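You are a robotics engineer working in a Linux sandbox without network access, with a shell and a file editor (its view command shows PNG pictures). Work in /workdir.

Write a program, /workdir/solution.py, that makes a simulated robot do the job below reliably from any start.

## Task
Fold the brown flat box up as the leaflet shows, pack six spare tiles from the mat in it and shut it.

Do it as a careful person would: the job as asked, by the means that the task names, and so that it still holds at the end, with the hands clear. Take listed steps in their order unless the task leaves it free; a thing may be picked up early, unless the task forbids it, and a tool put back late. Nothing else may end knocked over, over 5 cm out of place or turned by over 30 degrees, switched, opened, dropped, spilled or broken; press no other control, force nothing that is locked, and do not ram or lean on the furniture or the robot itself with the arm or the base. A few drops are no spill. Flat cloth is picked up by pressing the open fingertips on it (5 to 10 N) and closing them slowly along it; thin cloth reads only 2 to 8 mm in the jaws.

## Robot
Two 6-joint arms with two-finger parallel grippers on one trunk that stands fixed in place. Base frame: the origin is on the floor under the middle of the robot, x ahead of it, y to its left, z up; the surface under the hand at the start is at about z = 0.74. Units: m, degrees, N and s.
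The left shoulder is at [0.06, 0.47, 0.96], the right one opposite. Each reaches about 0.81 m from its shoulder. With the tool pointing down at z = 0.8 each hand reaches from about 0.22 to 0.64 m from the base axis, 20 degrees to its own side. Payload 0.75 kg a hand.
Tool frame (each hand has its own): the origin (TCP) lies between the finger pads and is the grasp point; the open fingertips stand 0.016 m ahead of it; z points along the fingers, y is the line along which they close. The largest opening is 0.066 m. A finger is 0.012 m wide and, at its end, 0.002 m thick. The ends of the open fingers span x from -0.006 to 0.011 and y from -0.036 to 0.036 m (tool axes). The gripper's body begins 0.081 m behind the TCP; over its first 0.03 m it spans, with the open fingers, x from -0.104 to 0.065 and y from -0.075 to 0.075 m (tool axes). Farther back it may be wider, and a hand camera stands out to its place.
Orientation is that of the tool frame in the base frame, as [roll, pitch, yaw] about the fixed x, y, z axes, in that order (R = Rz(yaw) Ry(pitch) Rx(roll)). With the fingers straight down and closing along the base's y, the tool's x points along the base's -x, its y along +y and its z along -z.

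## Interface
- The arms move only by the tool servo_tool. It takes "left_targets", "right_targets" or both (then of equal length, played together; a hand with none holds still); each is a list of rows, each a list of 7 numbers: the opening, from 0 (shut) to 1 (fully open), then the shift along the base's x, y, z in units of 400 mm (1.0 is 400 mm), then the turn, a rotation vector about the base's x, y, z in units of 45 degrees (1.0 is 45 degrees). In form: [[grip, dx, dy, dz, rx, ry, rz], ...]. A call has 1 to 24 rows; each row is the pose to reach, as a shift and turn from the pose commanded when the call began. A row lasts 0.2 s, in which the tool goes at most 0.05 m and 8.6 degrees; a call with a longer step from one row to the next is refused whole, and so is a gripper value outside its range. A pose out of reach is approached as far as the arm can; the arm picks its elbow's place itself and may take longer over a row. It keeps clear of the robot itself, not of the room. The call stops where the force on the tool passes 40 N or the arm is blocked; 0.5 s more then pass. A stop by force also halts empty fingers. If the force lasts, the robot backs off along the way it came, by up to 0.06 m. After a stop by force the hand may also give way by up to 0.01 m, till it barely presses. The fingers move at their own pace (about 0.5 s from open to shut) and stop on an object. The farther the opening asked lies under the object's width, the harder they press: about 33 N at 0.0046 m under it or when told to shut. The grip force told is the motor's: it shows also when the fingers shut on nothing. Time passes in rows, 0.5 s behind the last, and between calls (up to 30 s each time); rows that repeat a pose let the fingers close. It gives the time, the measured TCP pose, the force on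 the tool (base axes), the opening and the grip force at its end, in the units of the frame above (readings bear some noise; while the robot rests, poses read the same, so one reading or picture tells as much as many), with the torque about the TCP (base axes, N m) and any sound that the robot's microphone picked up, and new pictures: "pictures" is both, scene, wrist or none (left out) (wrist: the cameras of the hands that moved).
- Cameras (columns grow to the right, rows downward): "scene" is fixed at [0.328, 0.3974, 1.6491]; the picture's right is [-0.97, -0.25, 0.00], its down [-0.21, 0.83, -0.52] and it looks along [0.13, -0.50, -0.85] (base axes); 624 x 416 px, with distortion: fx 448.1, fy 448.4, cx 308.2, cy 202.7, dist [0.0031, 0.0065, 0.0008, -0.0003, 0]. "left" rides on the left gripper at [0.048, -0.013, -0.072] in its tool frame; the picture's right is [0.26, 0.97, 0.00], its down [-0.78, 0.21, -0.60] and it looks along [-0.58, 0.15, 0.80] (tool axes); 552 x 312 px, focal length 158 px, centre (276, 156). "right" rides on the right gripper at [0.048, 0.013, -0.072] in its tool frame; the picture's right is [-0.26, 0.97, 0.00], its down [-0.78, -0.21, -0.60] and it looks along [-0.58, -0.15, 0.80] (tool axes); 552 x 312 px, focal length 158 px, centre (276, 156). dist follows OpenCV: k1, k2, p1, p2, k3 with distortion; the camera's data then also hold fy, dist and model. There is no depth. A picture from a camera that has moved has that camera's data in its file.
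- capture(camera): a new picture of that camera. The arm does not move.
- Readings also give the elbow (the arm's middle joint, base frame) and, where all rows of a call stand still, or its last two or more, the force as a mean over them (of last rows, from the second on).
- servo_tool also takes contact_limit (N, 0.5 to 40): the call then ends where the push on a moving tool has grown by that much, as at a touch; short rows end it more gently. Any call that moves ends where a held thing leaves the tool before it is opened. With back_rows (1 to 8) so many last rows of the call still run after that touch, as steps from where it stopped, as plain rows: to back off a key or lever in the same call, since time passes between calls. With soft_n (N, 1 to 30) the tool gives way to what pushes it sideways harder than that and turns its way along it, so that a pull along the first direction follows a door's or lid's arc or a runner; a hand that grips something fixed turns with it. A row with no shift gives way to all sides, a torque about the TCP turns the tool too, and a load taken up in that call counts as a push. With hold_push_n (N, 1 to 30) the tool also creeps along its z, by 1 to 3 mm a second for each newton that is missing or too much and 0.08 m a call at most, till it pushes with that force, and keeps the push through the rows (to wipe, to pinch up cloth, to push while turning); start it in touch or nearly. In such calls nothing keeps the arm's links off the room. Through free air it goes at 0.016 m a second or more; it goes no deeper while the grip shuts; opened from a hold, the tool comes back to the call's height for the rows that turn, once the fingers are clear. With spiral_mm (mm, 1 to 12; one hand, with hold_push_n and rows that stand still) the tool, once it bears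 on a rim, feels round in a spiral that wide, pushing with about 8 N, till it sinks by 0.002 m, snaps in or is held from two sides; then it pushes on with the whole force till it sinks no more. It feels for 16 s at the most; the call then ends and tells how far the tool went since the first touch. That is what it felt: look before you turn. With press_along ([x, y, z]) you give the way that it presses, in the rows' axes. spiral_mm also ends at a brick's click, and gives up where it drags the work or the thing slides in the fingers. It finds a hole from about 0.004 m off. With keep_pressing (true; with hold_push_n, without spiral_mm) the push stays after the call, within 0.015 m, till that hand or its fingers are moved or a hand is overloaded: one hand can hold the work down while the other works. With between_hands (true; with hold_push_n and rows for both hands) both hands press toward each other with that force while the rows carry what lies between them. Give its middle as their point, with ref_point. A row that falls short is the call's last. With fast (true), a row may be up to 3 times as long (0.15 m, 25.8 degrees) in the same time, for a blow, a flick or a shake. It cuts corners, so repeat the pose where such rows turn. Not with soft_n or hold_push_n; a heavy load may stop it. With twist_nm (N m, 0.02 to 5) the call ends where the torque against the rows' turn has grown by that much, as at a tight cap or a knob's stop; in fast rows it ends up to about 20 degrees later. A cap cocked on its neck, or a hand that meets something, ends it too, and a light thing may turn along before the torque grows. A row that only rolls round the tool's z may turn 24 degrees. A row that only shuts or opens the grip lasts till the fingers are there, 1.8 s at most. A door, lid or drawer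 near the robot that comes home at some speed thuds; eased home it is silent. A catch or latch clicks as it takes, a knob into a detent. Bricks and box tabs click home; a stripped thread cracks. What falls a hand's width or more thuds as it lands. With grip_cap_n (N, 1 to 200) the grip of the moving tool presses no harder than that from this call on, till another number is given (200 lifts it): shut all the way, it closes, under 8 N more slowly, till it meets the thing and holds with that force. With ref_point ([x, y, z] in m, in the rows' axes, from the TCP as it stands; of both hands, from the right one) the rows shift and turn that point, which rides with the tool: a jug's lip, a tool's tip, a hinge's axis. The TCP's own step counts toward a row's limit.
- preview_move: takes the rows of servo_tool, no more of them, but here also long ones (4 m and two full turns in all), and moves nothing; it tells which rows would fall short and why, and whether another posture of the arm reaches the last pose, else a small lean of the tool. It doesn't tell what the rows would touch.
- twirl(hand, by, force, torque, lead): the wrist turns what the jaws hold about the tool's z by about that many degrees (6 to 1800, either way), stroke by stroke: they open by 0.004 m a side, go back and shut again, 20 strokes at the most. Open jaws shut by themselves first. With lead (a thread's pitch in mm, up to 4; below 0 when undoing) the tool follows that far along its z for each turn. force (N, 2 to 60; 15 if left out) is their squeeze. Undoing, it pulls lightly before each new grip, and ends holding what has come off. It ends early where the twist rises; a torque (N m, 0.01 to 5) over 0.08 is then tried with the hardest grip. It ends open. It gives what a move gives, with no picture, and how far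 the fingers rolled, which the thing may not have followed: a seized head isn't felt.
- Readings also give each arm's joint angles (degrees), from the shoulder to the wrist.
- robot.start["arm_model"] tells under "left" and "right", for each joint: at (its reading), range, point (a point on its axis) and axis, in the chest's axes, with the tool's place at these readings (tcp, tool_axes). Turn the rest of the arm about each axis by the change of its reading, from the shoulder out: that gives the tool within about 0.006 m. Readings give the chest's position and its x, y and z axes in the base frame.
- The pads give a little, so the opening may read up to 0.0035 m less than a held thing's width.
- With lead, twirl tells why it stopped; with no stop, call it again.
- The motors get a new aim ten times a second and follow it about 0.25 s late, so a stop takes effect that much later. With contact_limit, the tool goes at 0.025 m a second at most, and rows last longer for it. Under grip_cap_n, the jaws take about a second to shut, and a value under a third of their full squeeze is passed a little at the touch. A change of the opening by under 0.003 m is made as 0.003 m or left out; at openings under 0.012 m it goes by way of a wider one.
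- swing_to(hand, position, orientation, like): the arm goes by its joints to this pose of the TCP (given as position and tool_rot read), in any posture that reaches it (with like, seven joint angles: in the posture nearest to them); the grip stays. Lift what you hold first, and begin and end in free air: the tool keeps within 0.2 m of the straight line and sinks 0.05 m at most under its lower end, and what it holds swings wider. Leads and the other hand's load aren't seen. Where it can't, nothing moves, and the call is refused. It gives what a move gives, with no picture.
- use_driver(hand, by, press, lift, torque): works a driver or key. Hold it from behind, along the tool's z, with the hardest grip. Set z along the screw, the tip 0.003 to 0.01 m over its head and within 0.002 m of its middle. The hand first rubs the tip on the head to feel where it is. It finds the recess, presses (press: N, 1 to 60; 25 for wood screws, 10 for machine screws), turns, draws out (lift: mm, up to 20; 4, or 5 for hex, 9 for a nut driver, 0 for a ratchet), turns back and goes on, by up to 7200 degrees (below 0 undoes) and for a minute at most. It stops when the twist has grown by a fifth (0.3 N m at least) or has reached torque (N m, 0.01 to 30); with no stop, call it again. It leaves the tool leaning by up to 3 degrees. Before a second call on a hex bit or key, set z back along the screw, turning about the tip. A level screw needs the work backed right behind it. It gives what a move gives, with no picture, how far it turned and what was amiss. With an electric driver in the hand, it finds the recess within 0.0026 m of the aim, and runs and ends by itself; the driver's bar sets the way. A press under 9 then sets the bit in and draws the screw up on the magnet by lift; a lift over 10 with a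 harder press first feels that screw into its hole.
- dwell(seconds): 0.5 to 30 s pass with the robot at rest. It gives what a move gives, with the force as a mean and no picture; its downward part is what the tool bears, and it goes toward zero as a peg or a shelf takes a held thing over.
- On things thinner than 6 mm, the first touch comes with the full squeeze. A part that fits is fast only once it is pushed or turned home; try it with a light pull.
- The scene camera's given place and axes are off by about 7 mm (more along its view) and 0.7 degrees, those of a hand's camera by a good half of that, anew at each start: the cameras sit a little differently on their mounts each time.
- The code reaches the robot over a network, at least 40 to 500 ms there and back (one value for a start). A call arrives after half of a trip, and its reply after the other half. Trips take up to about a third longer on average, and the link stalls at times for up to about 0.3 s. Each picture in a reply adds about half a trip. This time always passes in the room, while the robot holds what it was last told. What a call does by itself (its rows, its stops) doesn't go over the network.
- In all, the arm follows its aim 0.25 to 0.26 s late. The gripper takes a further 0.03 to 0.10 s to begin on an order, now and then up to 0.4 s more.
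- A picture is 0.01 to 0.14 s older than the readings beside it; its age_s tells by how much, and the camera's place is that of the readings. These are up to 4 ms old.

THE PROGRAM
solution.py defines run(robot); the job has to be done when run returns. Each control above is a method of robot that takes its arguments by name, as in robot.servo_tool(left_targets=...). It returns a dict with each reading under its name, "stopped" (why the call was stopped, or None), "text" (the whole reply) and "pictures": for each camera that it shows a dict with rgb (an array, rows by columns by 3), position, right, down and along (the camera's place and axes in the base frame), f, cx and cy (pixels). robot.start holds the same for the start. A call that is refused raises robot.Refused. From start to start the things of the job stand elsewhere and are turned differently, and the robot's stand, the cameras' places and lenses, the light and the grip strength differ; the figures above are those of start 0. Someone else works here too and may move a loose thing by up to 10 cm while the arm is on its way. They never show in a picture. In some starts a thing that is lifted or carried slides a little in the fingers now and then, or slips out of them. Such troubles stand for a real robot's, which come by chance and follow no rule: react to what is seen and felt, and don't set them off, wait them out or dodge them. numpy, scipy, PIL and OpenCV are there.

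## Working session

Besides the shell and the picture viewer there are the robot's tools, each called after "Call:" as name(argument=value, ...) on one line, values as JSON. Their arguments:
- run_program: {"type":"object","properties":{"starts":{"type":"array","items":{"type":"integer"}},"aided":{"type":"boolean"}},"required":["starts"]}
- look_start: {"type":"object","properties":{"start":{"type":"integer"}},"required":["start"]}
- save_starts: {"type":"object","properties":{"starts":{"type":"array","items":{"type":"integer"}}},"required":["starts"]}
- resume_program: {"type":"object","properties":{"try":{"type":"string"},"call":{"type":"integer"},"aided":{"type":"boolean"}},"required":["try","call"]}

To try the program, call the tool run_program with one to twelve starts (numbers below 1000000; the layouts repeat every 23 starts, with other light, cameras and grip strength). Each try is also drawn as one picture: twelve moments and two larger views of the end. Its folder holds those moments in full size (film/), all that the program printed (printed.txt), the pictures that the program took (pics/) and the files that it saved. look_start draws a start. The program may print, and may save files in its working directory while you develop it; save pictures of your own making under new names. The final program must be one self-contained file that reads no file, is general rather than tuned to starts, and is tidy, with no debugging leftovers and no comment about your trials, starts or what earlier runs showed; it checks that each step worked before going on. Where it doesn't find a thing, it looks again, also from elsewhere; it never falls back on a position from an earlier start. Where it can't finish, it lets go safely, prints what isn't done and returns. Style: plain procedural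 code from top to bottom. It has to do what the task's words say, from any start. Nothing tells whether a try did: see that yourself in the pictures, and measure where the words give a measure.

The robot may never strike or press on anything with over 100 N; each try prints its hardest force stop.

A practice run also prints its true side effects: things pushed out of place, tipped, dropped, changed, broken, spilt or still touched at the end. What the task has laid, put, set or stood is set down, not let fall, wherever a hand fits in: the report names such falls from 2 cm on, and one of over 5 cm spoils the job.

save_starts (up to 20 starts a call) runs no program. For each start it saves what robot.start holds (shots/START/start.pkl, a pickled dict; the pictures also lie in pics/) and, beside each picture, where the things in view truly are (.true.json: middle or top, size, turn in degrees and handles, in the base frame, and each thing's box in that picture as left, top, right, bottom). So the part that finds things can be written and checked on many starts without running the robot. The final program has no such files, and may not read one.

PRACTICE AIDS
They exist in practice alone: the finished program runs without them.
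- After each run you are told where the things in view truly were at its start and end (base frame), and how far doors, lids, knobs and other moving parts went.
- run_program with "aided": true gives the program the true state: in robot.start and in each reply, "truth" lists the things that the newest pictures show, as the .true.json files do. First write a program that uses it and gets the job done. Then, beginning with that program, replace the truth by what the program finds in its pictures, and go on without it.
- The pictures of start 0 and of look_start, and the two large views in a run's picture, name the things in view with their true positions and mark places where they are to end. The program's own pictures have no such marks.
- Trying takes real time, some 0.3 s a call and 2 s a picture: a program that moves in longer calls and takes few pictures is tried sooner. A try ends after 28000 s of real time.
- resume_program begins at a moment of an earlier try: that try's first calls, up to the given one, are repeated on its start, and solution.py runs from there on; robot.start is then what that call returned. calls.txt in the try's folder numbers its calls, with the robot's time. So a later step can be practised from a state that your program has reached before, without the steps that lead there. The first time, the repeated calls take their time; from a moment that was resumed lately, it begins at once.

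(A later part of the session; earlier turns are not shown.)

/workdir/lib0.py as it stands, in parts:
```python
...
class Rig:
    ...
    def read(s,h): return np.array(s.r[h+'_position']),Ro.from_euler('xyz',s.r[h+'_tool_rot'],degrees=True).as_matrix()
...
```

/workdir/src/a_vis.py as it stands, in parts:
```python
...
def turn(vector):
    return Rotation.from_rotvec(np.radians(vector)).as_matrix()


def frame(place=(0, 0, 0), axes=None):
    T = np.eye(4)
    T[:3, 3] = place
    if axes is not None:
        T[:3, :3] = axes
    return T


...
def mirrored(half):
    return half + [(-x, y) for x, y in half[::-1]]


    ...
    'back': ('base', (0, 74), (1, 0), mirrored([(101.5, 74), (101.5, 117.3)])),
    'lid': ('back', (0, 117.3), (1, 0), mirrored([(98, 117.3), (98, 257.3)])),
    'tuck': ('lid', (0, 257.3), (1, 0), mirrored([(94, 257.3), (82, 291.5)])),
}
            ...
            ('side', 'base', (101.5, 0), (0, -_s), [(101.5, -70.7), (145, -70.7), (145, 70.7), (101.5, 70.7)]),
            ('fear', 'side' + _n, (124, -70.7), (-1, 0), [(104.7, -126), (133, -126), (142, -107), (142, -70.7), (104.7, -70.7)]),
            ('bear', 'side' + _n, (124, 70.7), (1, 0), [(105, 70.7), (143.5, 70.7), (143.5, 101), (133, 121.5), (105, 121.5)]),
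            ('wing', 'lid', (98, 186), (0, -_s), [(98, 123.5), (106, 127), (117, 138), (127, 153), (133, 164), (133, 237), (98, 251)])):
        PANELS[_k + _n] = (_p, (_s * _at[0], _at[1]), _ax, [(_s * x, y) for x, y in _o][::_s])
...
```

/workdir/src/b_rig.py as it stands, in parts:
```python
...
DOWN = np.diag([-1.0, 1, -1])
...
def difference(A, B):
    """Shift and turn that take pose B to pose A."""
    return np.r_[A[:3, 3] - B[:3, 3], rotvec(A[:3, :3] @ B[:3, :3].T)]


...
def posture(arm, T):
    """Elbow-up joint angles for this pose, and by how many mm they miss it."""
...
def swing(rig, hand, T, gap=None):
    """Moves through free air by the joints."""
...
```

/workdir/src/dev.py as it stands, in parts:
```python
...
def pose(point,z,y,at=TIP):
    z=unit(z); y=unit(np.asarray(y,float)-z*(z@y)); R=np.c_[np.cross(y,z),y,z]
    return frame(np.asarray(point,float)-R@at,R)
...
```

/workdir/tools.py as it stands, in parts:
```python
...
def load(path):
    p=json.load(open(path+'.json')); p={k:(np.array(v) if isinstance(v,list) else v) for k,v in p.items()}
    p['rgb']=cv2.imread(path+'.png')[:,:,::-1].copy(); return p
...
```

```bash
cd /workdir && cat src/b_rig.py && cat src/dev.py && cat exp.py && cat mk.sh sheet.py dbg.py tools.py
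```

```text
# ---------------------------------------------------------------- arms
from types import SimpleNamespace

HANDS = ('left', 'right')
JOINTS = [0, 1, 3, 4, 5, 6]
FULL_GAP = 66.0
TABLE = 740.0
TIP = np.array([2.8, 0, 16.0])
DOWN = np.diag([-1.0, 1, -1])
# How far the tool trails its command: per joint by friction, by the hand's weight and by chance, then a fixed offset.
TRAIL = {'left': [0.18, 1.35, 0.55, 0.17, 0.22, 0.17, 0, -0.2, -0.1, -0.7, 0, 0] + [0] * 6 + [0, 0, -5, -0.4, 0.9, 0],
         'right': [0.2, 1.05, 0.5, 0.2, 0.25, 0.3, 0, -0.3, -0.1, -0.65, 0, 0] + [0] * 6 + [0, 0, -11, 1.3, 0.9, 0]}
TRAIL_SPREAD = np.array([0.04, 0.15, 0.08, 0.05, 0.05, 0.06, 0, 0.2, 0.2, 0.2, 0.4, 0] + [0.08, 0.2, 0.25, 0.2, 0.2, 0.2] + [1.5, 1.5, 4, 0.3, 0.3, 0.3])
CHANCE = np.arange(12, 18)
STIFFNESS = np.array([200, 220, 250, 40, 80, 12.0])


def rotvec(R):
    return np.degrees(Rotation.from_matrix(R).as_rotvec())


def unit(v):
    v = np.asarray(v, float)
    return v / np.linalg.norm(v)


def difference(A, B):
    """Shift and turn that take pose B to pose A."""
    return np.r_[A[:3, 3] - B[:3, 3], rotvec(A[:3, :3] @ B[:3, :3].T)]


def moved(T, step):
    step = np.r_[step, 0, 0, 0]
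    return frame(T[:3, 3] + step[:3], turn(step[3:6]) @ T[:3, :3])


def forward(arm, q):
    """The tool's pose, the Jacobian (per radian) and the joints' places."""
    R, t, points, axes = np.eye(3), np.zeros(3), [], []
    for point, axis, spin in zip(arm.points, arm.axes, turn(arm.axes * (q - arm.at)[:, None])):
        points.append(R @ point + t)
        axes.append(R @ axis)
        t, R = t + R @ (point - spin @ point), R @ spin
    T = frame(t, R) @ arm.tool
    points, axes = np.array(points), np.array(axes)
    return T, np.vstack([np.cross(axes, T[:3, 3] - points).T, axes.T]), points


def inverse(arm, T, q, rounds=25):
    """Joint angles near q for this pose, and by how many mm they miss it."""
    weight = np.array([1, 1, 1, 200, 200, 200.0])
    for _ in range(rounds):
        now, J, _ = forward(arm, q)
        miss = difference(T, now) * [1, 1, 1, *np.radians(weight[3:])]
        if np.abs(miss).max() < 0.01:
            break
        J = J * weight[:, None]
        step = np.linalg.solve(J.T @ J + 10 * np.eye(6), J.T @ miss)
        q = np.clip(q + np.degrees(step * min(1, 0.5 / np.abs(step).max())), *arm.limits.T)
    return q, np.linalg.norm(miss)


def posture(arm, T):
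    """Elbow-up joint angles for this pose, and by how many mm they miss it."""
    reach = T[:3, 3] - 190 * T[:3, 2] - arm.points[1]
    swing = np.degrees(np.arctan2(-np.sign(arm.points[1][1]) * reach[1], reach[0]))
    best = None
    for roll in (0, 120, -120):
        q, miss = inverse(arm, T, np.array([swing, 35, 90, 0, 55, roll]), 40)
        miss += max(0, abs(q[3]) - 120)
        if best is None or miss < best[1]:
            best = q, miss
        if miss < 0.1:
            break
    return best


def read_pose(reply, hand):
    return frame(np.array(reply[hand + '_position']) / MM, Rotation.from_euler('xyz', reply[hand + '_tool_rot'], degrees=True).as_matrix())


def take_reply(rig, reply):
    rig.reply = reply
    for hand, arm in rig.arms.items():
        arm.read = read_pose(reply, hand)
        q = inverse(arm, arm.read, np.array(reply[hand + '_joint angles'])[JOINTS], 3)[0]
        change = q - getattr(arm, 'q', q)
        arm.q, arm.change, arm.gap = q, change, reply[hand + '_finger_gap'] / MM
        arm.force = np.array(reply[hand + '_force'])
        kept = np.exp(-np.linalg.norm(change * [1, 1, 1, 1, 1, 0.5]) / 25)
        drift(rig.state, rig.cov, SLOT[hand, 'play'], kept, PLAY)
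        drift(arm.trail, arm.trail_cov, CHANCE, kept, TRAIL_SPREAD[CHANCE])


def true_joints(rig, hand, state=None):
    state = rig.state if state is None else state
    return rig.arms[hand].q + state[SLOT[hand, 'joints']] + state[SLOT[hand, 'play']]


def true_pose(rig, hand, state=None):
    return forward(rig.arms[hand], true_joints(rig, hand, state))[0]


# ---------------------------------------------------------------- what is known about the box and the robot's errors
FOLDS = NAMES[1:]
PLAY = np.array([0.12, 0.15, 0.15, 0.3, 0.35, 0.3])
SLOT = {'box': np.arange(6), 'folds': 6 + np.arange(len(FOLDS))}
for _key in [(_h, _k) for _h in HANDS for _k in ('joints', 'play', 'mount')] + [('scene', 'mount')]:
    SLOT[_key] = max(_v.max() for _v in SLOT.values()) + 1 + np.arange(6)
SLOT.update({_n: 6 + _i for _i, _n in enumerate(FOLDS)})


def drift(state, cov, slot, kept, spread):
    state[slot] *= kept
    cov[slot] *= kept
    cov[:, slot] *= kept
    cov[slot, slot] += (1 - kept ** 2) * np.square(spread)


def believe(rig, name, value, spread):
    drift(rig.state, rig.cov, SLOT[name], 0.0, spread)
    rig.state[SLOT[name]] = value


def doubt(rig, name, spread):
    rig.cov[SLOT[name], SLOT[name]] += np.square(spread)


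def box_pose(rig, state=None):
    b = (rig.state if state is None else state)[SLOT['box']]
    return frame(b[:3], turn([b[3], b[4], 0]) @ turn([0, 0, b[5]]))


def fold_angles(rig):
    return dict(zip(FOLDS, rig.state[SLOT['folds']]))


def set_up(robot):
    start = robot.start
    size = SLOT['scene', 'mount'][-1] + 1
    rig = SimpleNamespace(robot=robot, arms={}, state=np.zeros(size), cov=np.zeros((size, size)), mounts={})
    chest = frame(np.array(start['chest position']) / MM, Rotation.from_matrix(np.array(start['chest axes']).T).as_matrix())
    for hand in HANDS:
        model = start['arm_model'][hand]
        axes = np.array(model['axis'])[JOINTS] @ chest[:3, :3].T
        rig.arms[hand] = SimpleNamespace(
            at=np.array(model['at'])[JOINTS], limits=np.array(model['range'])[JOINTS],
            points=apply(chest, np.array(model['point'])[JOINTS] / MM), axes=axes / np.linalg.norm(axes, axis=1)[:, None],
            tool=chest @ frame(np.array(model['tcp']) / MM, Rotation.from_matrix(np.array(model['tool_axes']).T).as_matrix()),
            command=read_pose(start, hand), grip=min(FULL_GAP, start[hand + '_finger_gap'] / MM), lag=np.zeros(6),
            trail=np.array(TRAIL[hand], float), trail_cov=np.diag(TRAIL_SPREAD ** 2))
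        believe(rig, (hand, 'joints'), 0, [0.6, 0.6, 0.6, 2, 2, 2.5])
        believe(rig, (hand, 'play'), 0, PLAY)
        believe(rig, (hand, 'mount'), 0, [3.5, 3.5, 3.5, 0.3, 0.3, 0.3])
        rig.mounts[hand] = np.linalg.inv(read_pose(start, hand)) @ camera_frame(start['pictures'][hand])
    rig.mounts['scene'] = camera_frame(start['pictures']['scene'])
    believe(rig, ('scene', 'mount'), 0, [7, 7, 12, 0.6, 0.6, 0.6])
    believe(rig, 'folds', 0, 0.01)
    take_reply(rig, start)
    for arm in rig.arms.values():
        arm.aim = arm.q
    return rig


def camera_pose(rig, camera, state=None):
    state = rig.state if state is None else state
    mount = moved(rig.mounts[camera], state[SLOT[camera, 'mount']])
    return mount if camera == 'scene' else true_pose(rig, camera, state) @ mount


def update(rig, H, x, spread):
    """Take in that H @ state has turned out to be off by x, with this remaining covariance."""
    before = H @ rig.cov @ H.T + 1e-9 * np.eye(len(H))
    gain = np.linalg.solve(before, H @ rig.cov).T
    rig.state += gain @ x
    rig.cov -= gain @ (before - spread) @ gain.T
    rig.cov = (rig.cov + rig.cov.T) / 2


def finger_outline(gap):
    """Points on the outline of the fingers' ends as a hand camera sees them, and the outline's way there."""
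    back = np.linspace(2, 26, 9)[:, None]
    edges = [([7.54, gap / 2 + 2.66, 16.2] + back * [0.21, 0.4, -1], [0.21, 0.4, -1]),
             ([-1.91, gap / 2, 16.2] + back * [-0.35, 0.09, -1], [0.35, -0.09, 1]),
             (np.linspace([0, gap / 2, 16.2], [5.5, gap / 2, 16.2], 4), [1, 0, 0])]
    points = np.vstack([p for p, _ in edges])
    ways = np.vstack([np.tile(w, (len(p), 1)) for p, w in edges])
    return np.vstack([points, points * [1, -1, 1]]), np.vstack([ways, ways * [-1, 1, -1]])


def sample(image, pixels):
    grid = pixels.astype(np.float32).reshape(len(pixels), -1, 2)
    return cv2.remap(image, grid, None, cv2.INTER_LINEAR).reshape(pixels.shape[:-1] + image.shape[2:])


def see_fingers(rig, hand, picture):
    """Finds how the hand camera sits, from the outline of the open fingers."""
    slot = SLOT[hand, 'mount']
    points, ways = finger_outline(rig.arms[hand].gap)
    pixels = lambda x, p=points: project(picture, apply(np.linalg.inv(moved(rig.mounts[hand], rig.state[slot] + x)), p))
    along = pixels(0, points + ways) - pixels(0)
    inward = along[:, ::-1] * [-1, 1] / np.linalg.norm(along, axis=1)[:, None]
    grey = cv2.GaussianBlur(picture['rgb'].astype(np.float32).mean(2), (0, 0), 0.7)
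    soft = cv2.GaussianBlur(np.log(grey + 10), (0, 0), 1.3)
    shifts = np.stack(np.meshgrid(np.arange(-25, 26), np.arange(-25, 26)), -1).reshape(-1, 1, 2)
    guesses = [pixels(np.r_[rig.mounts[hand][:3, 2] * d, 0, 0, 0]) + shifts for d in range(-12, 13, 3)]
    values = [np.minimum(sample(soft, g - 2 * inward) - sample(soft, g + 2 * inward), 0.7).mean(1) for g in guesses]
    level, shift = np.unravel_index(np.argmax(values), np.shape(values))
    if values[level][shift] < 0.3:
        return False
    guess, x = guesses[level][shift], np.zeros(6)
    prior = np.linalg.inv(rig.cov[np.ix_(slot, slot)])
    offsets = np.arange(-5, 5.1, 0.25)
    for first in (True, False, False):
        slope = -np.gradient(sample(grey, guess[:, None] + inward[:, None] * offsets[:, None]), axis=1)
        peak = np.maximum(slope - 0.5 * slope.max(1, keepdims=True), 0)
        edge = guess + inward * ((peak * offsets).sum(1) / (peak.sum(1) + 1e-9))[:, None]
        clear = slope.max(1) > 3
        for k in range(6):
            miss = ((edge - pixels(x)) * inward).sum(1)
            J = np.array([((pixels(x + 0.01 * e) - pixels(x)) * inward).sum(1) / 0.01 for e in np.eye(6)]).T
            weight = clear / 0.4 ** 2 / (1 if first and k == 0 else 1 + (miss / 0.5) ** 2)
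            spread = np.linalg.inv(prior + (J.T * weight) @ J)
            x = x + spread @ ((J.T * weight) @ miss - prior @ x)
        guess = pixels(x)
    if (clear & (np.abs(miss) < 0.6)).mean() < 0.7:
        return False
    update(rig, np.eye(len(rig.state))[slot], x, spread)
    return True


def see_box(rig, camera, picture, least=0.35):
    """Fits the box's pose and fold angles to a picture. Returns the fit, or None if the picture does not suit."""
    seen_from = lambda state: np.linalg.inv(box_pose(rig, state)) @ camera_pose(rig, camera, state)
    eye = seen_from(rig.state)
    loose = [name for name in FOLDS if rig.cov[SLOT[name], SLOT[name]] > 0.05]
    H = np.zeros((6 + len(loose), len(rig.state)))
    own = [SLOT[camera, part] for part in (('mount',) if camera == 'scene' else ('joints', 'play', 'mount'))]
    for k in np.concatenate([SLOT['box']] + own):
        H[:6, k] = difference(seen_from(rig.state + 0.01 * np.eye(len(rig.state))[k]), eye) / 0.01
    for row, name in enumerate(loose):
        H[6 + row, SLOT[name]] = 1
    angles = fold_angles(rig)

    def model(x):
        return np.linalg.inv(moved(eye, x[:6])), {**angles, **{name: angles[name] + d for name, d in zip(loose, x[6:])}}

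    fit = fit_lines(picture, prepare(picture), model, H @ rig.cov @ H.T + 1e-6 * np.eye(len(H)))
    if fit is None or fit['used'] < 12 or fit['quality'] < least:
        return None
    update(rig, H, fit['x'], fit['spread'])
    return fit


def look(rig, camera):
    reply = rig.robot.capture(camera=camera)
    return reply['pictures'][camera]


# ---------------------------------------------------------------- motion
def send(rig, rows, **options):
    """Plays rows of (commanded pose, opening in mm) for one or both hands. False if the call was cut short."""
    count = len(next(iter(rows.values())))
    for first in range(0, count, 22):
        targets = {}
        for hand, steps in rows.items():
            arm = rig.arms[hand]
            part = steps[first:first + 22]
            targets[hand + '_targets'] = [[float(np.clip(gap / FULL_GAP, 0, 1)), *(difference(T, arm.command) / [400, 400, 400, 45, 45, 45]).tolist()]
                                          for T, gap in part]
            arm.command, arm.grip = part[-1]
        reply = rig.robot.servo_tool(**targets, **options)
        take_reply(rig, reply)
        if reply['stopped'] or 'out of reach' in reply['text']:
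            for hand, arm in rig.arms.items():
                if hand in rows or reply['stopped']:
                    arm.command, arm.aim = arm.read, arm.q
                    drift(arm.trail, arm.trail_cov, np.arange(18, 24), 0.0, [8, 8, 8, 1.5, 1.5, 1.5])
            return False
    return True


def trail_terms(arm, q):
    T, J, points = forward(arm, q)
    weight = (np.cross(apply(T, (0, 0, -110)) - points, (0, 0, -0.01)) * J[3:].T).sum(1)
    J[:3] = np.radians(J[:3])
    offset = np.eye(6)
    offset[3:, 3:] = T[:3, :3]
    return T, np.hstack([J * arm.lag, J * weight, J, offset])


def bent(T, J, force=(0, 0, 0), at=TIP):
    """How far the command has to lie beyond the tool for it to push with this force at this point of it."""
    torque = np.degrees(J[:3]).T @ force + J[3:].T @ np.cross(T[:3, :3] @ at, force)
    return J @ np.degrees(torque * MM / STIFFNESS)


def learn_trail(arm):
    """After a move through free air: learns from how far the tool came to rest off its command."""
    T, H = trail_terms(arm, arm.q)
    J = H[:, CHANCE]
    noise = 0.05 + np.where(arm.change * arm.lag > 0.1, 0, 0.25 * arm.trail[:6])
    gain = np.linalg.solve(H @ arm.trail_cov @ H.T + (J * noise ** 2) @ J.T + 0.01 * np.eye(6), H @ arm.trail_cov).T
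    arm.trail = arm.trail + gain @ (difference(arm.command, T) - H @ arm.trail)
    arm.trail_cov = arm.trail_cov - gain @ H @ arm.trail_cov + np.diag(np.isin(np.arange(24), CHANCE) * 0.04 ** 2)
    arm.aim = arm.q


def play(rig, paths, rest=0, push={}, **options):
    """Plays rows of (motor angles to reach, opening), commanding ahead by each joint's friction and sag."""
    rows = {}
    for hand, path in paths.items():
        arm = rig.arms[hand]
        rows[hand] = []
        for q, gap in path:
            arm.lag = np.clip(arm.lag + (q - arm.aim) / 0.08, -1, 1)
            arm.aim = q
            T, H = trail_terms(arm, q)
            rows[hand].append((moved(T, H @ arm.trail + bent(T, H[:, CHANCE], *push.get(hand, ()))), gap))
    count = len(rows[hand])
    fine = {hand: [] for hand in rows}
    for k in range(count):
        last = {hand: fine[hand][-1] if k else (rig.arms[hand].command, rig.arms[hand].grip) for hand in rows}
        steps = {hand: difference(rows[hand][k][0], last[hand][0]) for hand in rows}
        parts = int(max(np.ceil(max(np.linalg.norm(d[:3]) / 48, np.linalg.norm(d[3:]) / 8.4, 1)) for d in steps.values()))
        for hand in rows:
            fine[hand] += [(moved(last[hand][0], steps[hand] * (j + 1) / parts), rows[hand][k][1]) for j in range(parts)]
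    return send(rig, {hand: steps + steps[-1:] * rest for hand, steps in fine.items()}, **options)


def joint_error(rig, hand):
    return true_joints(rig, hand) - rig.arms[hand].q


def aimed_pose(rig, hand):
    return forward(rig.arms[hand], rig.arms[hand].aim + joint_error(rig, hand))[0]


def glide(rig, keys, pace=(15, 5), **options):
    """Moves the hands on straight lines through keys: for each hand a list of (true pose, opening or None)."""
    now = {hand: (aimed_pose(rig, hand), rig.arms[hand].grip, rig.arms[hand].aim + joint_error(rig, hand)) for hand in keys}
    paths = {hand: [] for hand in keys}
    for k in range(len(next(iter(keys.values())))):
        steps = {hand: difference(keys[hand][k][0], now[hand][0]) for hand in keys}
        count = int(max(np.ceil(max(np.linalg.norm(d[:3]) / pace[0], np.linalg.norm(d[3:]) / pace[1], 1)) for d in steps.values()))
        for hand in keys:
            (T, gap, q), (goal, new_gap) = now[hand], keys[hand][k]
            new_gap = gap if new_gap is None else new_gap
            for j in range(1, count + 1):
                q, miss = inverse(rig.arms[hand], moved(T, steps[hand] * j / count), q)
                if miss > 2:
                    print('out of reach', hand, q.round(), miss)
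                paths[hand].append((q - joint_error(rig, hand), gap + (new_gap - gap) * j / count))
            now[hand] = goal, new_gap, q
    return play(rig, paths, **options)


def go(rig, hand, T, gap=None, **options):
    return glide(rig, {hand: [(T, gap)]}, **options)


def swing(rig, hand, T, gap=None):
    """Moves through free air by the joints."""
    arm = rig.arms[hand]
    goal, miss = posture(arm, T)
    if miss > 2:
        print('out of reach', hand, goal.round(), miss)
    goal = goal - joint_error(rig, hand)
    count = int(max(2, np.ceil(np.abs((goal - arm.aim) / [4, 4, 4, 6, 6, 7]).max())))
    return play(rig, {hand: [(arm.aim + (goal - arm.aim) * k / count, arm.grip if gap is None else gap) for k in range(1, count + 1)]})


def settle(rig, hand, T, within=1.2, rounds=3):
    """In free air: corrects the command till the tool is truly at this pose."""
    arm = rig.arms[hand]
    for _ in range(rounds):
        learn_trail(arm)
        miss = difference(T, true_pose(rig, hand))
        if np.linalg.norm(miss[:3]) < within and np.linalg.norm(miss[3:]) < 0.6 * within:
            break
        go(rig, hand, T)


def strain(arm, poses, q=None):
    """How ill a path suits the arm: 0 is easy, 1 is barely possible."""
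    q, miss = posture(arm, poses[0]) if q is None else inverse(arm, poses[0], q)
    worst = miss
    for A, B in zip(poses[:1] + poses, poses):
        step = difference(B, A)
        count = int(max(np.linalg.norm(step[:3]) / 40, np.linalg.norm(step[3:]) / 10)) + 1
        for k in range(1, count + 1):
            if worst > 3:
                return worst
            new, miss = inverse(arm, moved(A, step * k / count), q)
            room = np.minimum(new - arm.limits[:, 0], arm.limits[:, 1] - new)
            whirl = np.abs(new - q)[3:].max() / max(np.linalg.norm(step[3:]) / count, np.linalg.norm(step[:3]) / count / 4, 1)
            worst, q = max(worst, miss, (6 / (room + 0.1)).max(), whirl / 5), new
    return worst


# ---- dev
import pickle
np.set_printoptions(precision=1,suppress=True,linewidth=170)
LOG=[]; RESUME=None
SHORT={'right side':'sideR','left side':'sideL','right front ear':'fearR','left front ear':'fearL','right back ear':'bearR','left back ear':'bearL','front wall':'front','wall top':'rim','inner wall':'inner','back wall':'back','lid':'lid','right lid wing':'wingR','left lid wing':'wingL'}
def truth(rig):
    T={t['name'].replace('brown flat box','').strip():t for t in rig.reply.get('truth',[])}
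    return T.get(''),{SHORT.get(k,k):t['now'] for k,t in T.items() if 'now' in t}
def cheat(rig,s=2):
    b,a=truth(rig)
    believe(rig,'box',[b['centre'][0]*1000,b['centre'][1]*1000,740,0,0,b['yaw']],[s,s,.2,.03,.03,s/3])
def tipof(rig,h,s=0):
    return apply(np.linalg.inv(box_pose(rig))@true_pose(rig,h),TIP+[0,s*rig.arms[h].gap/2,0])
def show(rig,h,tag=''):
    b,a=truth(rig); r=rig.reply
    print(rig.robot.n,tag,'F',rig.arms[h].force@box_pose(rig)[:3,:3],'gap %.1f/%.0f'%(rig.arms[h].gap,r[h+'_grasp_force']),'tips',tipof(rig,h,1),tipof(rig,h,-1),
          ' '.join('%s=%.0f'%(k,v) for k,v in a.items() if abs(v)>.6),
          ('box',(np.array(b['centre'])*1000-rig.state[:3]).round().tolist(),round((b['yaw']-rig.state[5]+180)%360-180),b['tilt']) if b else '')
class Spy:
    def __init__(s,robot): s.r=robot; s.start=robot.start; s.n=0; s.Refused=robot.Refused; s.rig=None
    def __getattr__(s,name):
        def f(**k):
            r=getattr(s.r,name)(**k); s.n+=1
            ex=[l for l in r['text'].split('\n') if not l.startswith(('left_','right_','chest','t:','left joints','right joints','stops so'))]
            if ex and name!='capture': print('  call',s.n,' | '.join(ex)[:260])
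            g=s.rig
            LOG.append(dict(n=s.n,name=name,k=k,r=r,state=g.state.copy(),cov=g.cov.astype(np.float32) if r.get('pictures') else None,arms={h:dict(command=a.command,aim=a.aim,lag=a.lag,trail=a.trail.copy(),grip=a.grip) for h,a in g.arms.items()}))
            return r
        return f
def observe(rig,cam,least=.35):
    p=look(rig,cam); f=see_box(rig,cam,p,least); LOG[-1]['after']=rig.state.copy(); LOG[-1]['fit']=f and (f['used'],f['quality'])
    return f
def run(robot):
    spy=Spy(robot)
    if RESUME:
        import glob
        rig=pickle.load(open(glob.glob('/workdir/runs/%s*/mark%d.pkl'%RESUME)[0],'rb')); rig.robot=spy; spy.n=RESUME[1]
    else: rig=set_up(spy)
    spy.rig=rig
    try: experiment(rig)
    finally: pickle.dump((robot.start,LOG,rig.state,rig.cov),open('log.pkl','wb'))
def lean(azim,tilt,roll=0): return turn([0,0,azim])@turn([0,-tilt,0])@DOWN@turn([0,0,roll])
def pose(point,z,y,at=TIP):
    z=unit(z); y=unit(np.asarray(y,float)-z*(z@y)); R=np.c_[np.cross(y,z),y,z]
    return frame(np.asarray(point,float)-R@at,R)
def hinge(rig,name):
    """frame: origin on the hinge's middle, x out along the flap when flat, z up, in the world"""
    parent,at,axis,_=PANELS[name]; out=np.array([-axis[1],axis[0],0.])
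    return box_pose(rig)@panel_frames(fold_angles(rig))[parent]@frame([*at,0],np.c_[out,np.cross([0,0,1],out),[0,0,1]])
def hp(x,z,axis,flip,gap=0,y=0):
    """hand in hinge frame; axis = angle of the hand's back from the flat flap's direction; tip at gap/2 toward the inside"""
    a=np.radians(axis); return pose([x,y,z],[-np.cos(a),0,-np.sin(a)],flip*np.array([-np.sin(a),0,np.cos(a)]),TIP+[0,flip*gap/2,0])
def mark(rig,tag=''):
    r=rig.robot; rig.robot=None; pickle.dump(rig,open('mark%d.pkl'%r.n,'wb')); rig.robot=r; print('MARK',r.n,tag)
def experiment(rig):
    cheat(rig); h='right'; arm=rig.arms[h]
    for k in HANDS: see_fingers(rig,k,rig.robot.start['pictures'][k])
    swing(rig,'left',frame([300,400,1000],DOWN))
    opts=[(strain(arm,[hinge(rig,N)@hp(0,0,t,f) for t in (87,140)]),N,f) for N in ('sideR',) for f in (1,-1)]
    _,N,F=min(opts); print(_); ang=lambda: truth(rig)[1].get(N,0); L=43.5
    def at(P,g=None,f=swing,pic=1):
        f(rig,h,hinge(rig,N)@P,g); settle(rig,h,hinge(rig,N)@P,rounds=2)
        if pic: see()
    def see():
        doubt(rig,'box',[4,4,0,0,0,2]); doubt(rig,N,12); observe(rig,h); print('   seen',rig.state[SLOT[N]].round(1),ang())
    def M(keys,f=0,tag=None,pace=(5,3),**k):
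        glide(rig,{h:[(hinge(rig,N)@hp(x,z,t,F,g),g-sq) for x,z,t,g,sq in keys]},pace=pace,rest=1,push={h:([0,0,-f],TIP+[0,F*arm.gap/2,0])},**k)
        if tag: show(rig,h,tag)
    def span(d,theta,t):
        a,b=np.radians(theta),np.radians(t); return (L*np.cos(a)+d+1.5*np.sin(a))*np.sin(b)-(L*np.sin(a)-1.5)*np.cos(b)
    at(hp(-80,90,90,F,66),66); d=8
    at(hp(-d,25,87,F,60),60); at(hp(-d,6,87,F,57),57,go,0)
    M([(-d,1.5,87,57,0)],grip_cap_n=10); M([(-d,1.5,87,57,0)],10); M([(-d,1.5,87,51,8),(-d,1.5,87,51,51)],10)
    M([(-d,1.5,92,51,51)],10,pace=(5,.7)); M([(-d,1.5,110,49,49),(-d,1.5,122,47,47)],10,'r1'); th=55
    for t in (130,132,132,110):
        a0=ang(); t0=np.degrees(np.arccos(np.clip((np.linalg.inv(hinge(rig,N))@true_pose(rig,h))[0,2]*-1,-1,1)))
        M([(-d,6,t0,arm.gap,0),(-d,8,t0-10,60,0),(-d,8,90,60,0)]); believe(rig,N,.585*(a0-11.6),3); see()
        th=rig.state[SLOT[N]]; g=max(span(d,th,90),16)
        at(hp(-d,6,90,F,g+6),g+6,go,0); M([(-d,1.5,90,g+6,0)]); M([(-d,1.5,90,g+6,0)],10)
        if th<33: M([(-d,1.5,90,g,8),(-d,1.5,90,g,g)],10); M([(-d,1.5,t,g-6,g-6)],10,'tilt %d'%t)
        else: M([(-d,1.5,90,g,8)]+[(-d,1.5,90,x,8) for x in np.linspace(g,10,8)],10,'shut'); M([(-d,1.5,t,8,8)],10,'close %d'%t); break
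    def cycle(t,w):
        M([(-4,1.5,t,3,3)],6,'fold %d'%t)
        for i in range(w): take_reply(rig,rig.robot.dwell(seconds=30))
        M([(-4,1.5,90,3,3)],6); M([(-4,1.5,90,40,0)],6,'  free after %d'%w); M([(-4,1.5,90,x,3) for x in np.linspace(40,3,6)],6)
    mark(rig)
    for t,w in ((125,0),(125,0),(125,0),(125,1),(125,3),(135,0),(142,0)): cycle(t,w)
cd /workdir; cat src/[a-z]_*.py src/dev.py ${1:-exp.py} > solution.py; python3 -c "import solution"
import sys,glob,cv2,numpy as np
run=sorted(glob.glob('runs/%03d_*'%int(sys.argv[1])))[-1] if sys.argv[1]!='l' else sorted(glob.glob('runs/*'))[-1]
pat=sys.argv[2] if len(sys.argv)>2 else '*'
lo=int(sys.argv[3]) if len(sys.argv)>3 else 1; hi=int(sys.argv[4]) if len(sys.argv)>4 else 9999
f=[x for x in sorted(glob.glob(run+'/pics/*_%s.png'%pat),key=lambda x:int(x.split('/')[-1].split('_')[0])) if lo<=int(x.split('/')[-1].split('_')[0])<=hi][:12]
o=[]
for x in f:
    im=cv2.imread(x); im=cv2.resize(im,(552,312)) if im.shape[0]==312 else cv2.copyMakeBorder(cv2.resize(im,(468,312),interpolation=cv2.INTER_AREA),0,0,42,42,0)
    cv2.putText(im,x.split('/')[-1][:-4],(3,18),0,.6,(255,0,0),2); o.append(im)
while len(o)%3: o.append(o[0]*0)
cv2.imwrite('v/a.png',np.vstack([np.hstack(o[i:i+3]) for i in range(0,len(o),3)])); print(run,len(f))
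from vis import *
from tools import load,save
def draw(p,view,angles={},sc=1,col=(0,0,255),im=None):
    if im is None: im=cv2.resize(p['rgb'],None,fx=sc,fy=sc,interpolation=cv2.INTER_CUBIC)
    F=panel_frames(angles); eye=np.linalg.inv(view)[:3,3]
    for n,T in F.items():
        c=np.array(PANELS[n][3],float); z=1.5*np.sign(apply(np.linalg.inv(T),eye)[2])
        for a,b in zip(c,np.roll(c,-1,0)):
            P=np.linspace(a,b,max(2,int(np.linalg.norm(b-a)/4))); P=apply(T,np.c_[P,np.full(len(P),z)]); L=apply(view,P)
            for u in project(p,L[(L[:,2]>15)&~hidden(P,eye,F)]):
                if np.abs(u).max()<3000: cv2.circle(im,tuple(np.int32(np.rint((u+.5)*sc-.5))),0 if sc==1 else 1,col,-1)
    return im
def grid(o,n=3,name='v/a.png'):
    o=list(o)
    while len(o)%n: o.append(o[0]*0)
    save(name,np.vstack([np.hstack(o[i:i+n]) for i in range(0,len(o),n)]))
def boxT(c,yaw): return frame([c[0]*1000,c[1]*1000,740],turn([0,0,yaw]))
import json,pickle,cv2,numpy as np
def load(path):
    p=json.load(open(path+'.json')); p={k:(np.array(v) if isinstance(v,list) else v) for k,v in p.items()}
    p['rgb']=cv2.imread(path+'.png')[:,:,::-1].copy(); return p
def proj(p,P):
    d=np.asarray(P)-p['position']; z=d@p['along']; x=d@p['right']/z; y=d@p['down']/z
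    if 'dist' in p:
        k1,k2,p1,p2,k3=p['dist']; r=x*x+y*y; s=1+k1*r+k2*r*r+k3*r**3
        x,y=x*s+2*p1*x*y+p2*(r+2*x*x),y*s+p1*(r+2*y*y)+2*p2*x*y
    return np.stack([p['cx']+p['f']*x,p['cy']+p.get('fy',p['f'])*y],-1)
def top(p,c,yaw,xr=(-.17,.17),yr=(-.2,.32),res=.0005,z=.743):
    X,Y=np.meshgrid(np.arange(*xr,res),np.arange(yr[1],yr[0],-res)); y=np.radians(yaw)
    P=np.stack([c[0]+X*np.cos(y)-Y*np.sin(y),c[1]+X*np.sin(y)+Y*np.cos(y),X*0+z],-1)
    u=proj(p,P).astype(np.float32)-.5
    return cv2.remap(p['rgb'],u[...,0],u[...,1],cv2.INTER_CUBIC)
def save(n,im): cv2.imwrite(n,im[:,:,::-1])
```

```bash
cd /workdir && ls start0/pics shots/18 shots/18/pics pics 2>/dev/null | head -50; ls runs; python3 - <<'E'
import json
d=json.load(open('shots/18/pics/000_scene.true.json'))
print(json.dumps(d)[:5000])
E
```

```text
pics:

shots/18:
pics
start.pkl

shots/18/pics:
000_left.json
000_left.png
000_left.true.json
000_right.json
000_right.png
000_right.true.json
000_scene.json
000_scene.png
000_scene.true.json

start0/pics:
000_left.json
000_left.png
000_right.json
000_right.png
000_scene.json
000_scene.png
003_start0
004_start0
005_start0
006_start0
007_start0
008_start0
009_start17
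010_start17
011_start17
012_start17
013_start17
014_start17
015_start17
015_start20
016_start17
017_start17
018_start17
019_start0
019_start17
020_start0
021_start18
022_start18
023_start18
024_start18
{"time_s": 0.0, "things": [{"name": "brown flat box", "centre": [0.379, -0.144, 0.741], "size": [0.203, 0.148, 0.003], "yaw": -96.0, "tilt": 0, "foot_top_z": [0.74, 0.743], "box": [266, 227, 379, 338]}, {"name": "spare tile", "centre": [0.334, 0.159, 0.757], "size": [0.045, 0.045, 0.018], "yaw": 7.0, "tilt": 0, "foot_top_z": [0.748, 0.766], "box": [229, 164, 255, 187]}, {"name": "brown flat box inside", "top": [0.381, -0.144, 0.743], "size": [0.176, 0.111], "yaw": -96.0}, {"name": "spare tile", "centre": [0.409, 0.333, 0.757], "size": [0.045, 0.045, 0.018], "yaw": -2.0, "tilt": 0, "foot_top_z": [0.748, 0.766], "box": [237, 112, 251, 130]}, {"name": "spare tile", "centre": [0.414, 0.248, 0.757], "size": [0.045, 0.045, 0.018], "yaw": 10.0, "tilt": 0, "foot_top_z": [0.748, 0.766], "box": [247, 130, 272, 153]}, {"name": "spare tile", "centre": [0.418, 0.163, 0.757], "size": [0.045, 0.045, 0.018], "yaw": -3.0, "tilt": 0, "foot_top_z": [0.748, 0.766], "box": [262, 152, 288, 176]}, {"name": "spare tile", "centre": [0.33, 0.244, 0.757], "size": [0.045, 0.045, 0.018], "yaw": 5.0, "tilt": 0, "foot_top_z": [0.748, 0.766], "box": [219, 142, 239, 164]}, {"name": "spare tile", "centre": [0.325, 0.329, 0.757], "size": [0.045, 0.045, 0.018], "yaw": 0.0, "tilt": 0, "foot_top_z": [0.748, 0.766]}, {"name": "mat", "centre": [0.372, 0.246, 0.744], "size": [0.17, 0.26, 0.008], "yaw": 3.0, "tilt": 0, "foot_top_z": [0.74, 0.748], "box": [222, 120, 301, 196]}, {"name": "brown flat box left front ear", "centre": [0.293, -0.012, 0.741], "handles": [[0.272, -0.019, 0.741]], "moves": "turns", "axis":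 [0.1, 1.0, 0.0], "pivot": [0.32, -0.014, 0.741], "now": -0.0, "shut_open": [90.0, 0.0], "box": [238, 232, 268, 255]}, {"name": "brown flat box left side", "centre": [0.391, -0.021, 0.741], "moves": "turns", "axis": [1.0, -0.1, 0.0], "pivot": [0.389, -0.042, 0.741], "now": 0.0, "shut_open": [90.0, 0.0], "box": [262, 213, 334, 247]}, {"name": "brown flat box front wall", "centre": [0.284, -0.134, 0.741], "moves": "turns", "axis": [0.1, 1.0, 0.0], "pivot": [0.305, -0.136, 0.741], "now": -0.0, "shut_open": [90.0, 0.0], "box": [245, 248, 302, 348]}, {"name": "brown flat box wall top", "centre": [0.259, -0.132, 0.741], "moves": "turns", "axis": [0.1, 1.0, 0.0], "pivot": [0.262, -0.132, 0.741], "now": -0.0, "shut_open": [90.0, 0.0], "box": [243, 255, 277, 347]}, {"name": "brown flat box inner wall", "centre": [0.235, -0.13, 0.741], "handles": [[0.221, -0.128, 0.741]], "moves": "turns", "axis": [0.1, 1.0, 0.0], "pivot": [0.256, -0.132, 0.741], "now": 0.0, "shut_open": [90.0, 0.0], "box": [224, 256, 274, 353]}, {"name": "brown flat box left back ear", "centre": [0.485, -0.03, 0.741], "handles": [[0.503, -0.041, 0.741]], "moves": "turns", "axis": [-0.1, -1.0, 0.0], "pivot": [0.461, -0.027, 0.741], "now": 0.0, "shut_open": [90.0, 0.0], "box": [327, 209, 356, 227]}, {"name": "brown flat box back wall", "centre": [0.474, -0.153, 0.741], "moves": "turns", "axis": [-0.1, -1.0, 0.0], "pivot": [0.453, -0.151, 0.741], "now": -0.0, "shut_open": [90.0, 0.0], "box": [336, 222, 401, 311]}]}
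```

View /workdir/start0/pics/000_scene.png

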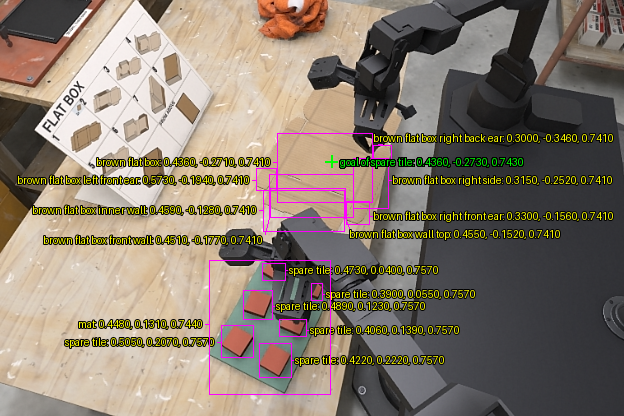

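```bash
cd /workdir && cat t8.py && python3 t8.py && python3 -c "
import cv2; print(cv2.imread('v/a.png').shape)"
```

```text
from dbg import *
import json
o=[]
for s in range(23):
    p=load('shots/%d/pics/000_scene'%s); th=json.load(open('shots/%d/pics/000_scene.true.json'%s))['things']
    Y,X=np.meshgrid(np.arange(450,-700,-4.),np.arange(950,50,-4.)); P=np.dstack([X,Y,X*0+740])
    im=cv2.remap(p['rgb'],project(p,apply(np.linalg.inv(camera_frame(p)),P)).astype(np.float32),None,cv2.INTER_AREA)
    f=lambda x,y:(int((450-y)/4),int((950-x)/4))
    for x in range(200,900,100):
        for y in range(-600,401,100): cv2.circle(im,f(x,y),2 if (x,y)==(400,-200) else 1,(0,0,255),-1)
    b=[t for t in th if t['name']=='brown flat box']
    if b:
        B=boxT(b[0]['centre'],b[0]['yaw'])
        for n in PANELS: cv2.polylines(im,[np.array([f(*q[:2]) for q in apply(B,np.c_[np.array(PANELS[n][3]),np.zeros(len(PANELS[n][3]))])])],True,(255,0,255),1)
    cv2.putText(im,str(s),(3,18),0,.6,(255,0,0),2); o.append(im)
grid(o,6)
(900, 1728, 3)
```

View /workdir/v/a.png

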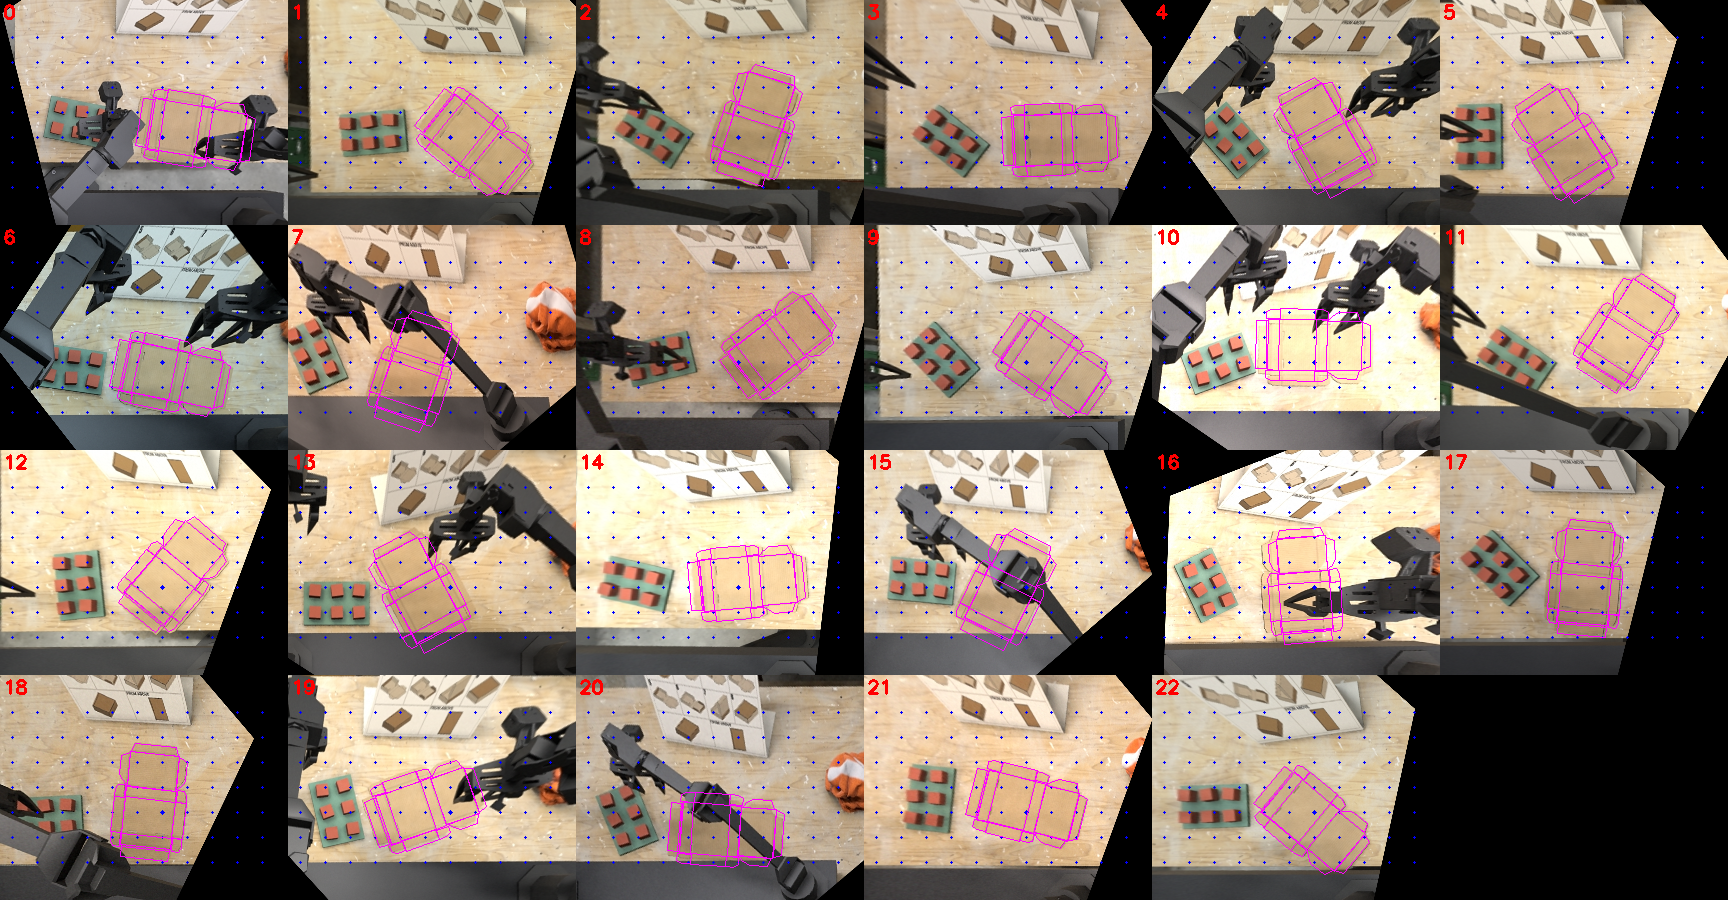

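```bash
cd /workdir && python3 - <<'E'
import re
s=open('src/a_vis.py').read()
s=s.replace("mirrored([(98, 117.3), (98, 257.3)])","mirrored([(96.9, 117.3), (96.9, 255.3)])")
s=s.replace("'tuck': ('lid', (0, 257.3), (1, 0), mirrored([(94, 257.3), (82, 291.5)]))","'tuck': ('lid', (0, 255.3), (1, 0), mirrored([(93, 255.3), (81, 289.5)]))")
s=s.replace("('wing', 'lid', (98, 186), (0, -_s), [(98, 123.5), (106, 127), (117, 138), (127, 153), (133, 164), (133, 237), (98, 251)])","('wing', 'lid', (96.9, 186), (0, -_s), [(96.9, 123), (105, 126.5), (115, 137), (124.5, 152), (130, 163), (130, 235), (96.9, 249)])")
s=s.replace("[(104.7, -126), (133, -126),","[(104.7, -125), (133, -125),").replace("(133, 121.5), (105, 121.5)]","(133, 120.5), (105, 120.5)]")
open('src/a_vis.py','w').write(s)
s=open('src/dev.py').read()
s=s.replace("'lid':'lid',","'lid':'lid','lid flap':'tuck',")
open('src/dev.py','w').write(s)
E
cp exp.py exp_ratchet.py
cat > exp.py <<'E'
def prev(rig,h,T,gap=66):
    d=difference(T,rig.arms[h].command)/[400,400,400,45,45,45]
    return rig.robot.r.preview_move(**{h+'_targets':[[gap/66,*d.tolist()]]})
def experiment(rig):
    swing(rig,'left',frame([300,400,1000],DOWN)); h='right'
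    swing(rig,h,frame([380,-170,830],DOWN@turn([0,0,90])))
    r=prev(rig,h,pose([200,-170,745],[.5,0,-1],[1,0,0])); print(r.keys(),r['text'])
    r=prev(rig,h,pose([400,-170,745],[0,0,-1],[1,0,0])); print(r['text']); good=r['text']
    for name,z,y in (('vert yx',[0,0,-1],[1,0,0]),('vert -yx',[0,0,-1],[-1,0,0]),('vert yy',[0,0,-1],[0,1,0]),('out20',[.36,0,-1],[1,0,0]),('out35',[.7,0,-1],[1,0,0]),('out50',[1.2,0,-1],[1,0,0]),('side40',[0,.84,-1],[1,0,0]),('side40-',[0,.84,-1],[-1,0,0]),('side40 out30',[.58,.84,-1],[1,0,0]),('in30',[-.58,0,-1],[1,0,0])):
        for zz in (745,785):
            o=''
            for x in range(180,380,15):
                t=prev(rig,h,pose([x,-170,zz],z,y))['text']
                o+='B' if 'body' in t else '.' if 'short' not in t or t==good else 'x'
            print('%14s'%name,zz,o)
E
sh mk.sh
```

```text
(no output)
```

Call:
run_program(starts=[18], aided=true)

```text
start 18: the program ran to its end; ended at 72 s after 284 calls; force stops 0; side effects: none; picture: runs/025_start18/film.png
truly, at the start (base frame, m): brown flat box middle [0.379, -0.144, 0.741], turned -96.0 degrees; spare tile middle [0.334, 0.159, 0.757], turned 7.0 degrees; brown flat box inside top [0.381, -0.144, 0.743], turned -96.0 degrees; spare tile middle [0.409, 0.333, 0.757], turned -2.0 degrees; spare tile middle [0.414, 0.248, 0.757], turned 10.0 degrees; spare tile middle [0.418, 0.163, 0.757], turned -3.0 degrees; spare tile middle [0.33, 0.244, 0.757], turned 5.0 degrees; spare tile middle [0.325, 0.329, 0.757], turned 0.0 degrees; mat middle [0.372, 0.246, 0.744], turned 3.0 degrees; brown flat box left front ear middle [0.293, -0.012, 0.741], turned to -0.0 degrees (shut 90.0, open 0.0); brown flat box left side middle [0.391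, -0.021, 0.741], turned to 0.0 degrees (shut 90.0, open 0.0); brown flat box front wall middle [0.284, -0.134, 0.741], turned to -0.0 degrees (shut 90.0, open 0.0); brown flat box wall top middle [0.259, -0.132, 0.741], turned to -0.0 degrees (shut 90.0, open 0.0); brown flat box inner wall middle [0.235, -0.13, 0.741], turned to 0.0 degrees (shut 90.0, open 0.0); brown flat box left back ear middle [0.485, -0.03, 0.741], turned to 0.0 degrees (shut 90.0, open 0.0); brown flat box back wall middle [0.474, -0.153, 0.741], turned to -0.0 degrees (shut 90.0, open 0.0)
truly, at the end (base frame, m): brown flat box middle [0.379, -0.144, 0.741], turned -96.0 degrees; spare tile middle [0.334, 0.159, 0.757], turned 7.0 degrees; brown flat box inside top [0.381, -0.144, 0.743], turned -96.0 degrees; spare tile middle [0.409, 0.333, 0.757], turned -2.0 degrees; spare tile middle [0.414, 0.248, 0.757], turned 10.0 degrees; spare tile middle [0.418, 0.163, 0.757], turned -3.0 degrees; spare tile middle [0.33, 0.244, 0.757], turned 5.0 degrees; spare tile middle [0.325, 0.329, 0.757], turned 0.0 degrees; brown flat box right side middle [0.367, -0.266, 0.741], turned to 0.0 degrees (shut 90.0, open 0.0); brown flat box back wall middle [0.474, -0.153, 0.741], turned to -0.0 degrees (shut 90.0, open 0.0); brown flat box front wall middle [0.284, -0.134, 0.741], turned to -0.0 degrees (shut 90.0, open 0.0); brown flat box right back ear middle [0.462, -0.275, 0.741], turned to 0.0 degrees (shut 90.0, open 0.0); brown flat box wall top middle [0.259, -0.132, 0.741], turned to -0.0 degrees (shut 90.0, open 0.0); brown flat box right front ear middle [0.27, -0.257, 0.741], turned to -0.0 degrees (shut 90.0, open 0.0); brown flat box inner wall middle [0.235, -0.13, 0.741], turned to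 0.0 degrees (shut 90.0, open 0.0); brown flat box left side middle [0.391, -0.021, 0.741], turned to 0.0 degrees (shut 90.0, open 0.0)
truly, parts that move: brown flat box left front ear turns from 90 (shut) to 0 (open) degrees: -0 at the start, -0 to -0 on the way, -0 at the end; brown flat box left side turns from 90 (shut) to 0 (open) degrees: 0 at the start, 0 to 0 on the way, 0 at the end; brown flat box front wall turns from 90 (shut) to 0 (open) degrees: -0 at the start, -0 to -0 on the way, -0 at the end; brown flat box wall top turns from 90 (shut) to 0 (open) degrees: -0 at the start, -0 to -0 on the way, -0 at the end; brown flat box inner wall turns from 90 (shut) to 0 (open) degrees: 0 at the start, 0 to 0 on the way, 0 at the end; brown flat box left back ear turns from 90 (shut) to 0 (open) degrees: 0 at the start, 0 to 0 on the way, 0 at the end; brown flat box back wall turns from 90 (shut) to 0 (open) degrees: -0 at the start, -0 to -0 on the way, -0 at the end; brown flat box right side turns from 90 (shut) to 0 (open) degrees: 0 at the start, 0 to 0 on the way, 0 at the end
dict_keys(['stopped', 'text', 'right hand would fall short', 'truth', 'pictures']) right hand would fall short: row 1 (row 1: joint 6 at its end (1 is at the shoulder); short by 0.083 m and 11.0 degrees; no clear posture reaches the last pose from here)
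every row is in reach
       vert yx 745 BBBB..........
       vert yx 785 BBBB..........
      vert -yx 745 xxxxxxxxxxxxxx
      vert -yx 785 xxxxxxxxxxxxxx
       vert yy 745 BB............
       vert yy 785 B.............
         out20 745 BBxxxxxxxxx...
         out20 785 xxxxxxxxx.....
         out35 745 xxxxxxxxxxxxxx
         out35 785 xxxxxxxxxxxxxx
         out50 745 xxxxxxxxxxxxxx
         out50 785 xxxxxxxxxxxxxx
        side40 745 BBBBB.........
        side40 785 BBBB..........
       side40- 745 xxxxxxxxxxxxxx
       side40- 785 xxxxxxxxxxxxxx
  side40 out30 745 xBxxxxxxxxxxxx
  side40 out30 785 xxBxxxxxxxxxxx
          in30 745 BB............
          in30 785 BB............
```

```bash
cd /workdir && cat > exp.py <<'E'
def prev(rig,h,T,gap=66):
    d=difference(T,rig.arms[h].command)/[400,400,400,45,45,45]
    return rig.robot.r.preview_move(**{h+'_targets':[[gap/66,*d.tolist()]]})
def experiment(rig):
    swing(rig,'left',frame([300,400,1000],DOWN)); h='right'
    for name,z,y in (('out20',[.36,0,-1],[1,0,0]),('out35',[.7,0,-1],[1,0,0]),('side40-',[0,.84,-1],[-1,0,0]),('side40 out30',[.58,.84,-1],[1,0,0])):
        for x in (300,360):
            q=posture(rig.arms[h],pose([x,-170,745],z,y)); q2=posture(rig.arms[h],pose([x,-170,745],z,-np.array(y))); print(name,x,q[0].round(),round(q[1]),q2[0].round(),round(q2[1]))
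    for s in (1,-1):
      swing(rig,h,pose([380,-170,830],[0,0,-1],[s,0,0])); print(s,rig.arms[h].q)
      for name,z in (('vert',[0,0,-1]),('out20',[.36,0,-1]),('out35',[.7,0,-1]),('out50',[1.2,0,-1]),('side40',[0,.84,-1]),('side40 out20',[.36,.84,-1]),('side40 out30',[.58,.84,-1])):
        for zz in (750,):
            o=''
            for x in range(200,400,15):
                t=prev(rig,h,pose([x,-170,zz],z,[s,0,0]))['text']
                o+='B' if 'body' in t else '.' if 'short' not in t else t.split('joint ')[1][0] if 'joint ' in t else 'x'
            print('%14s'%name,zz,o)
    print(rig.arms[h].limits.T)
E
sh mk.sh
```

```text
(no output)
```

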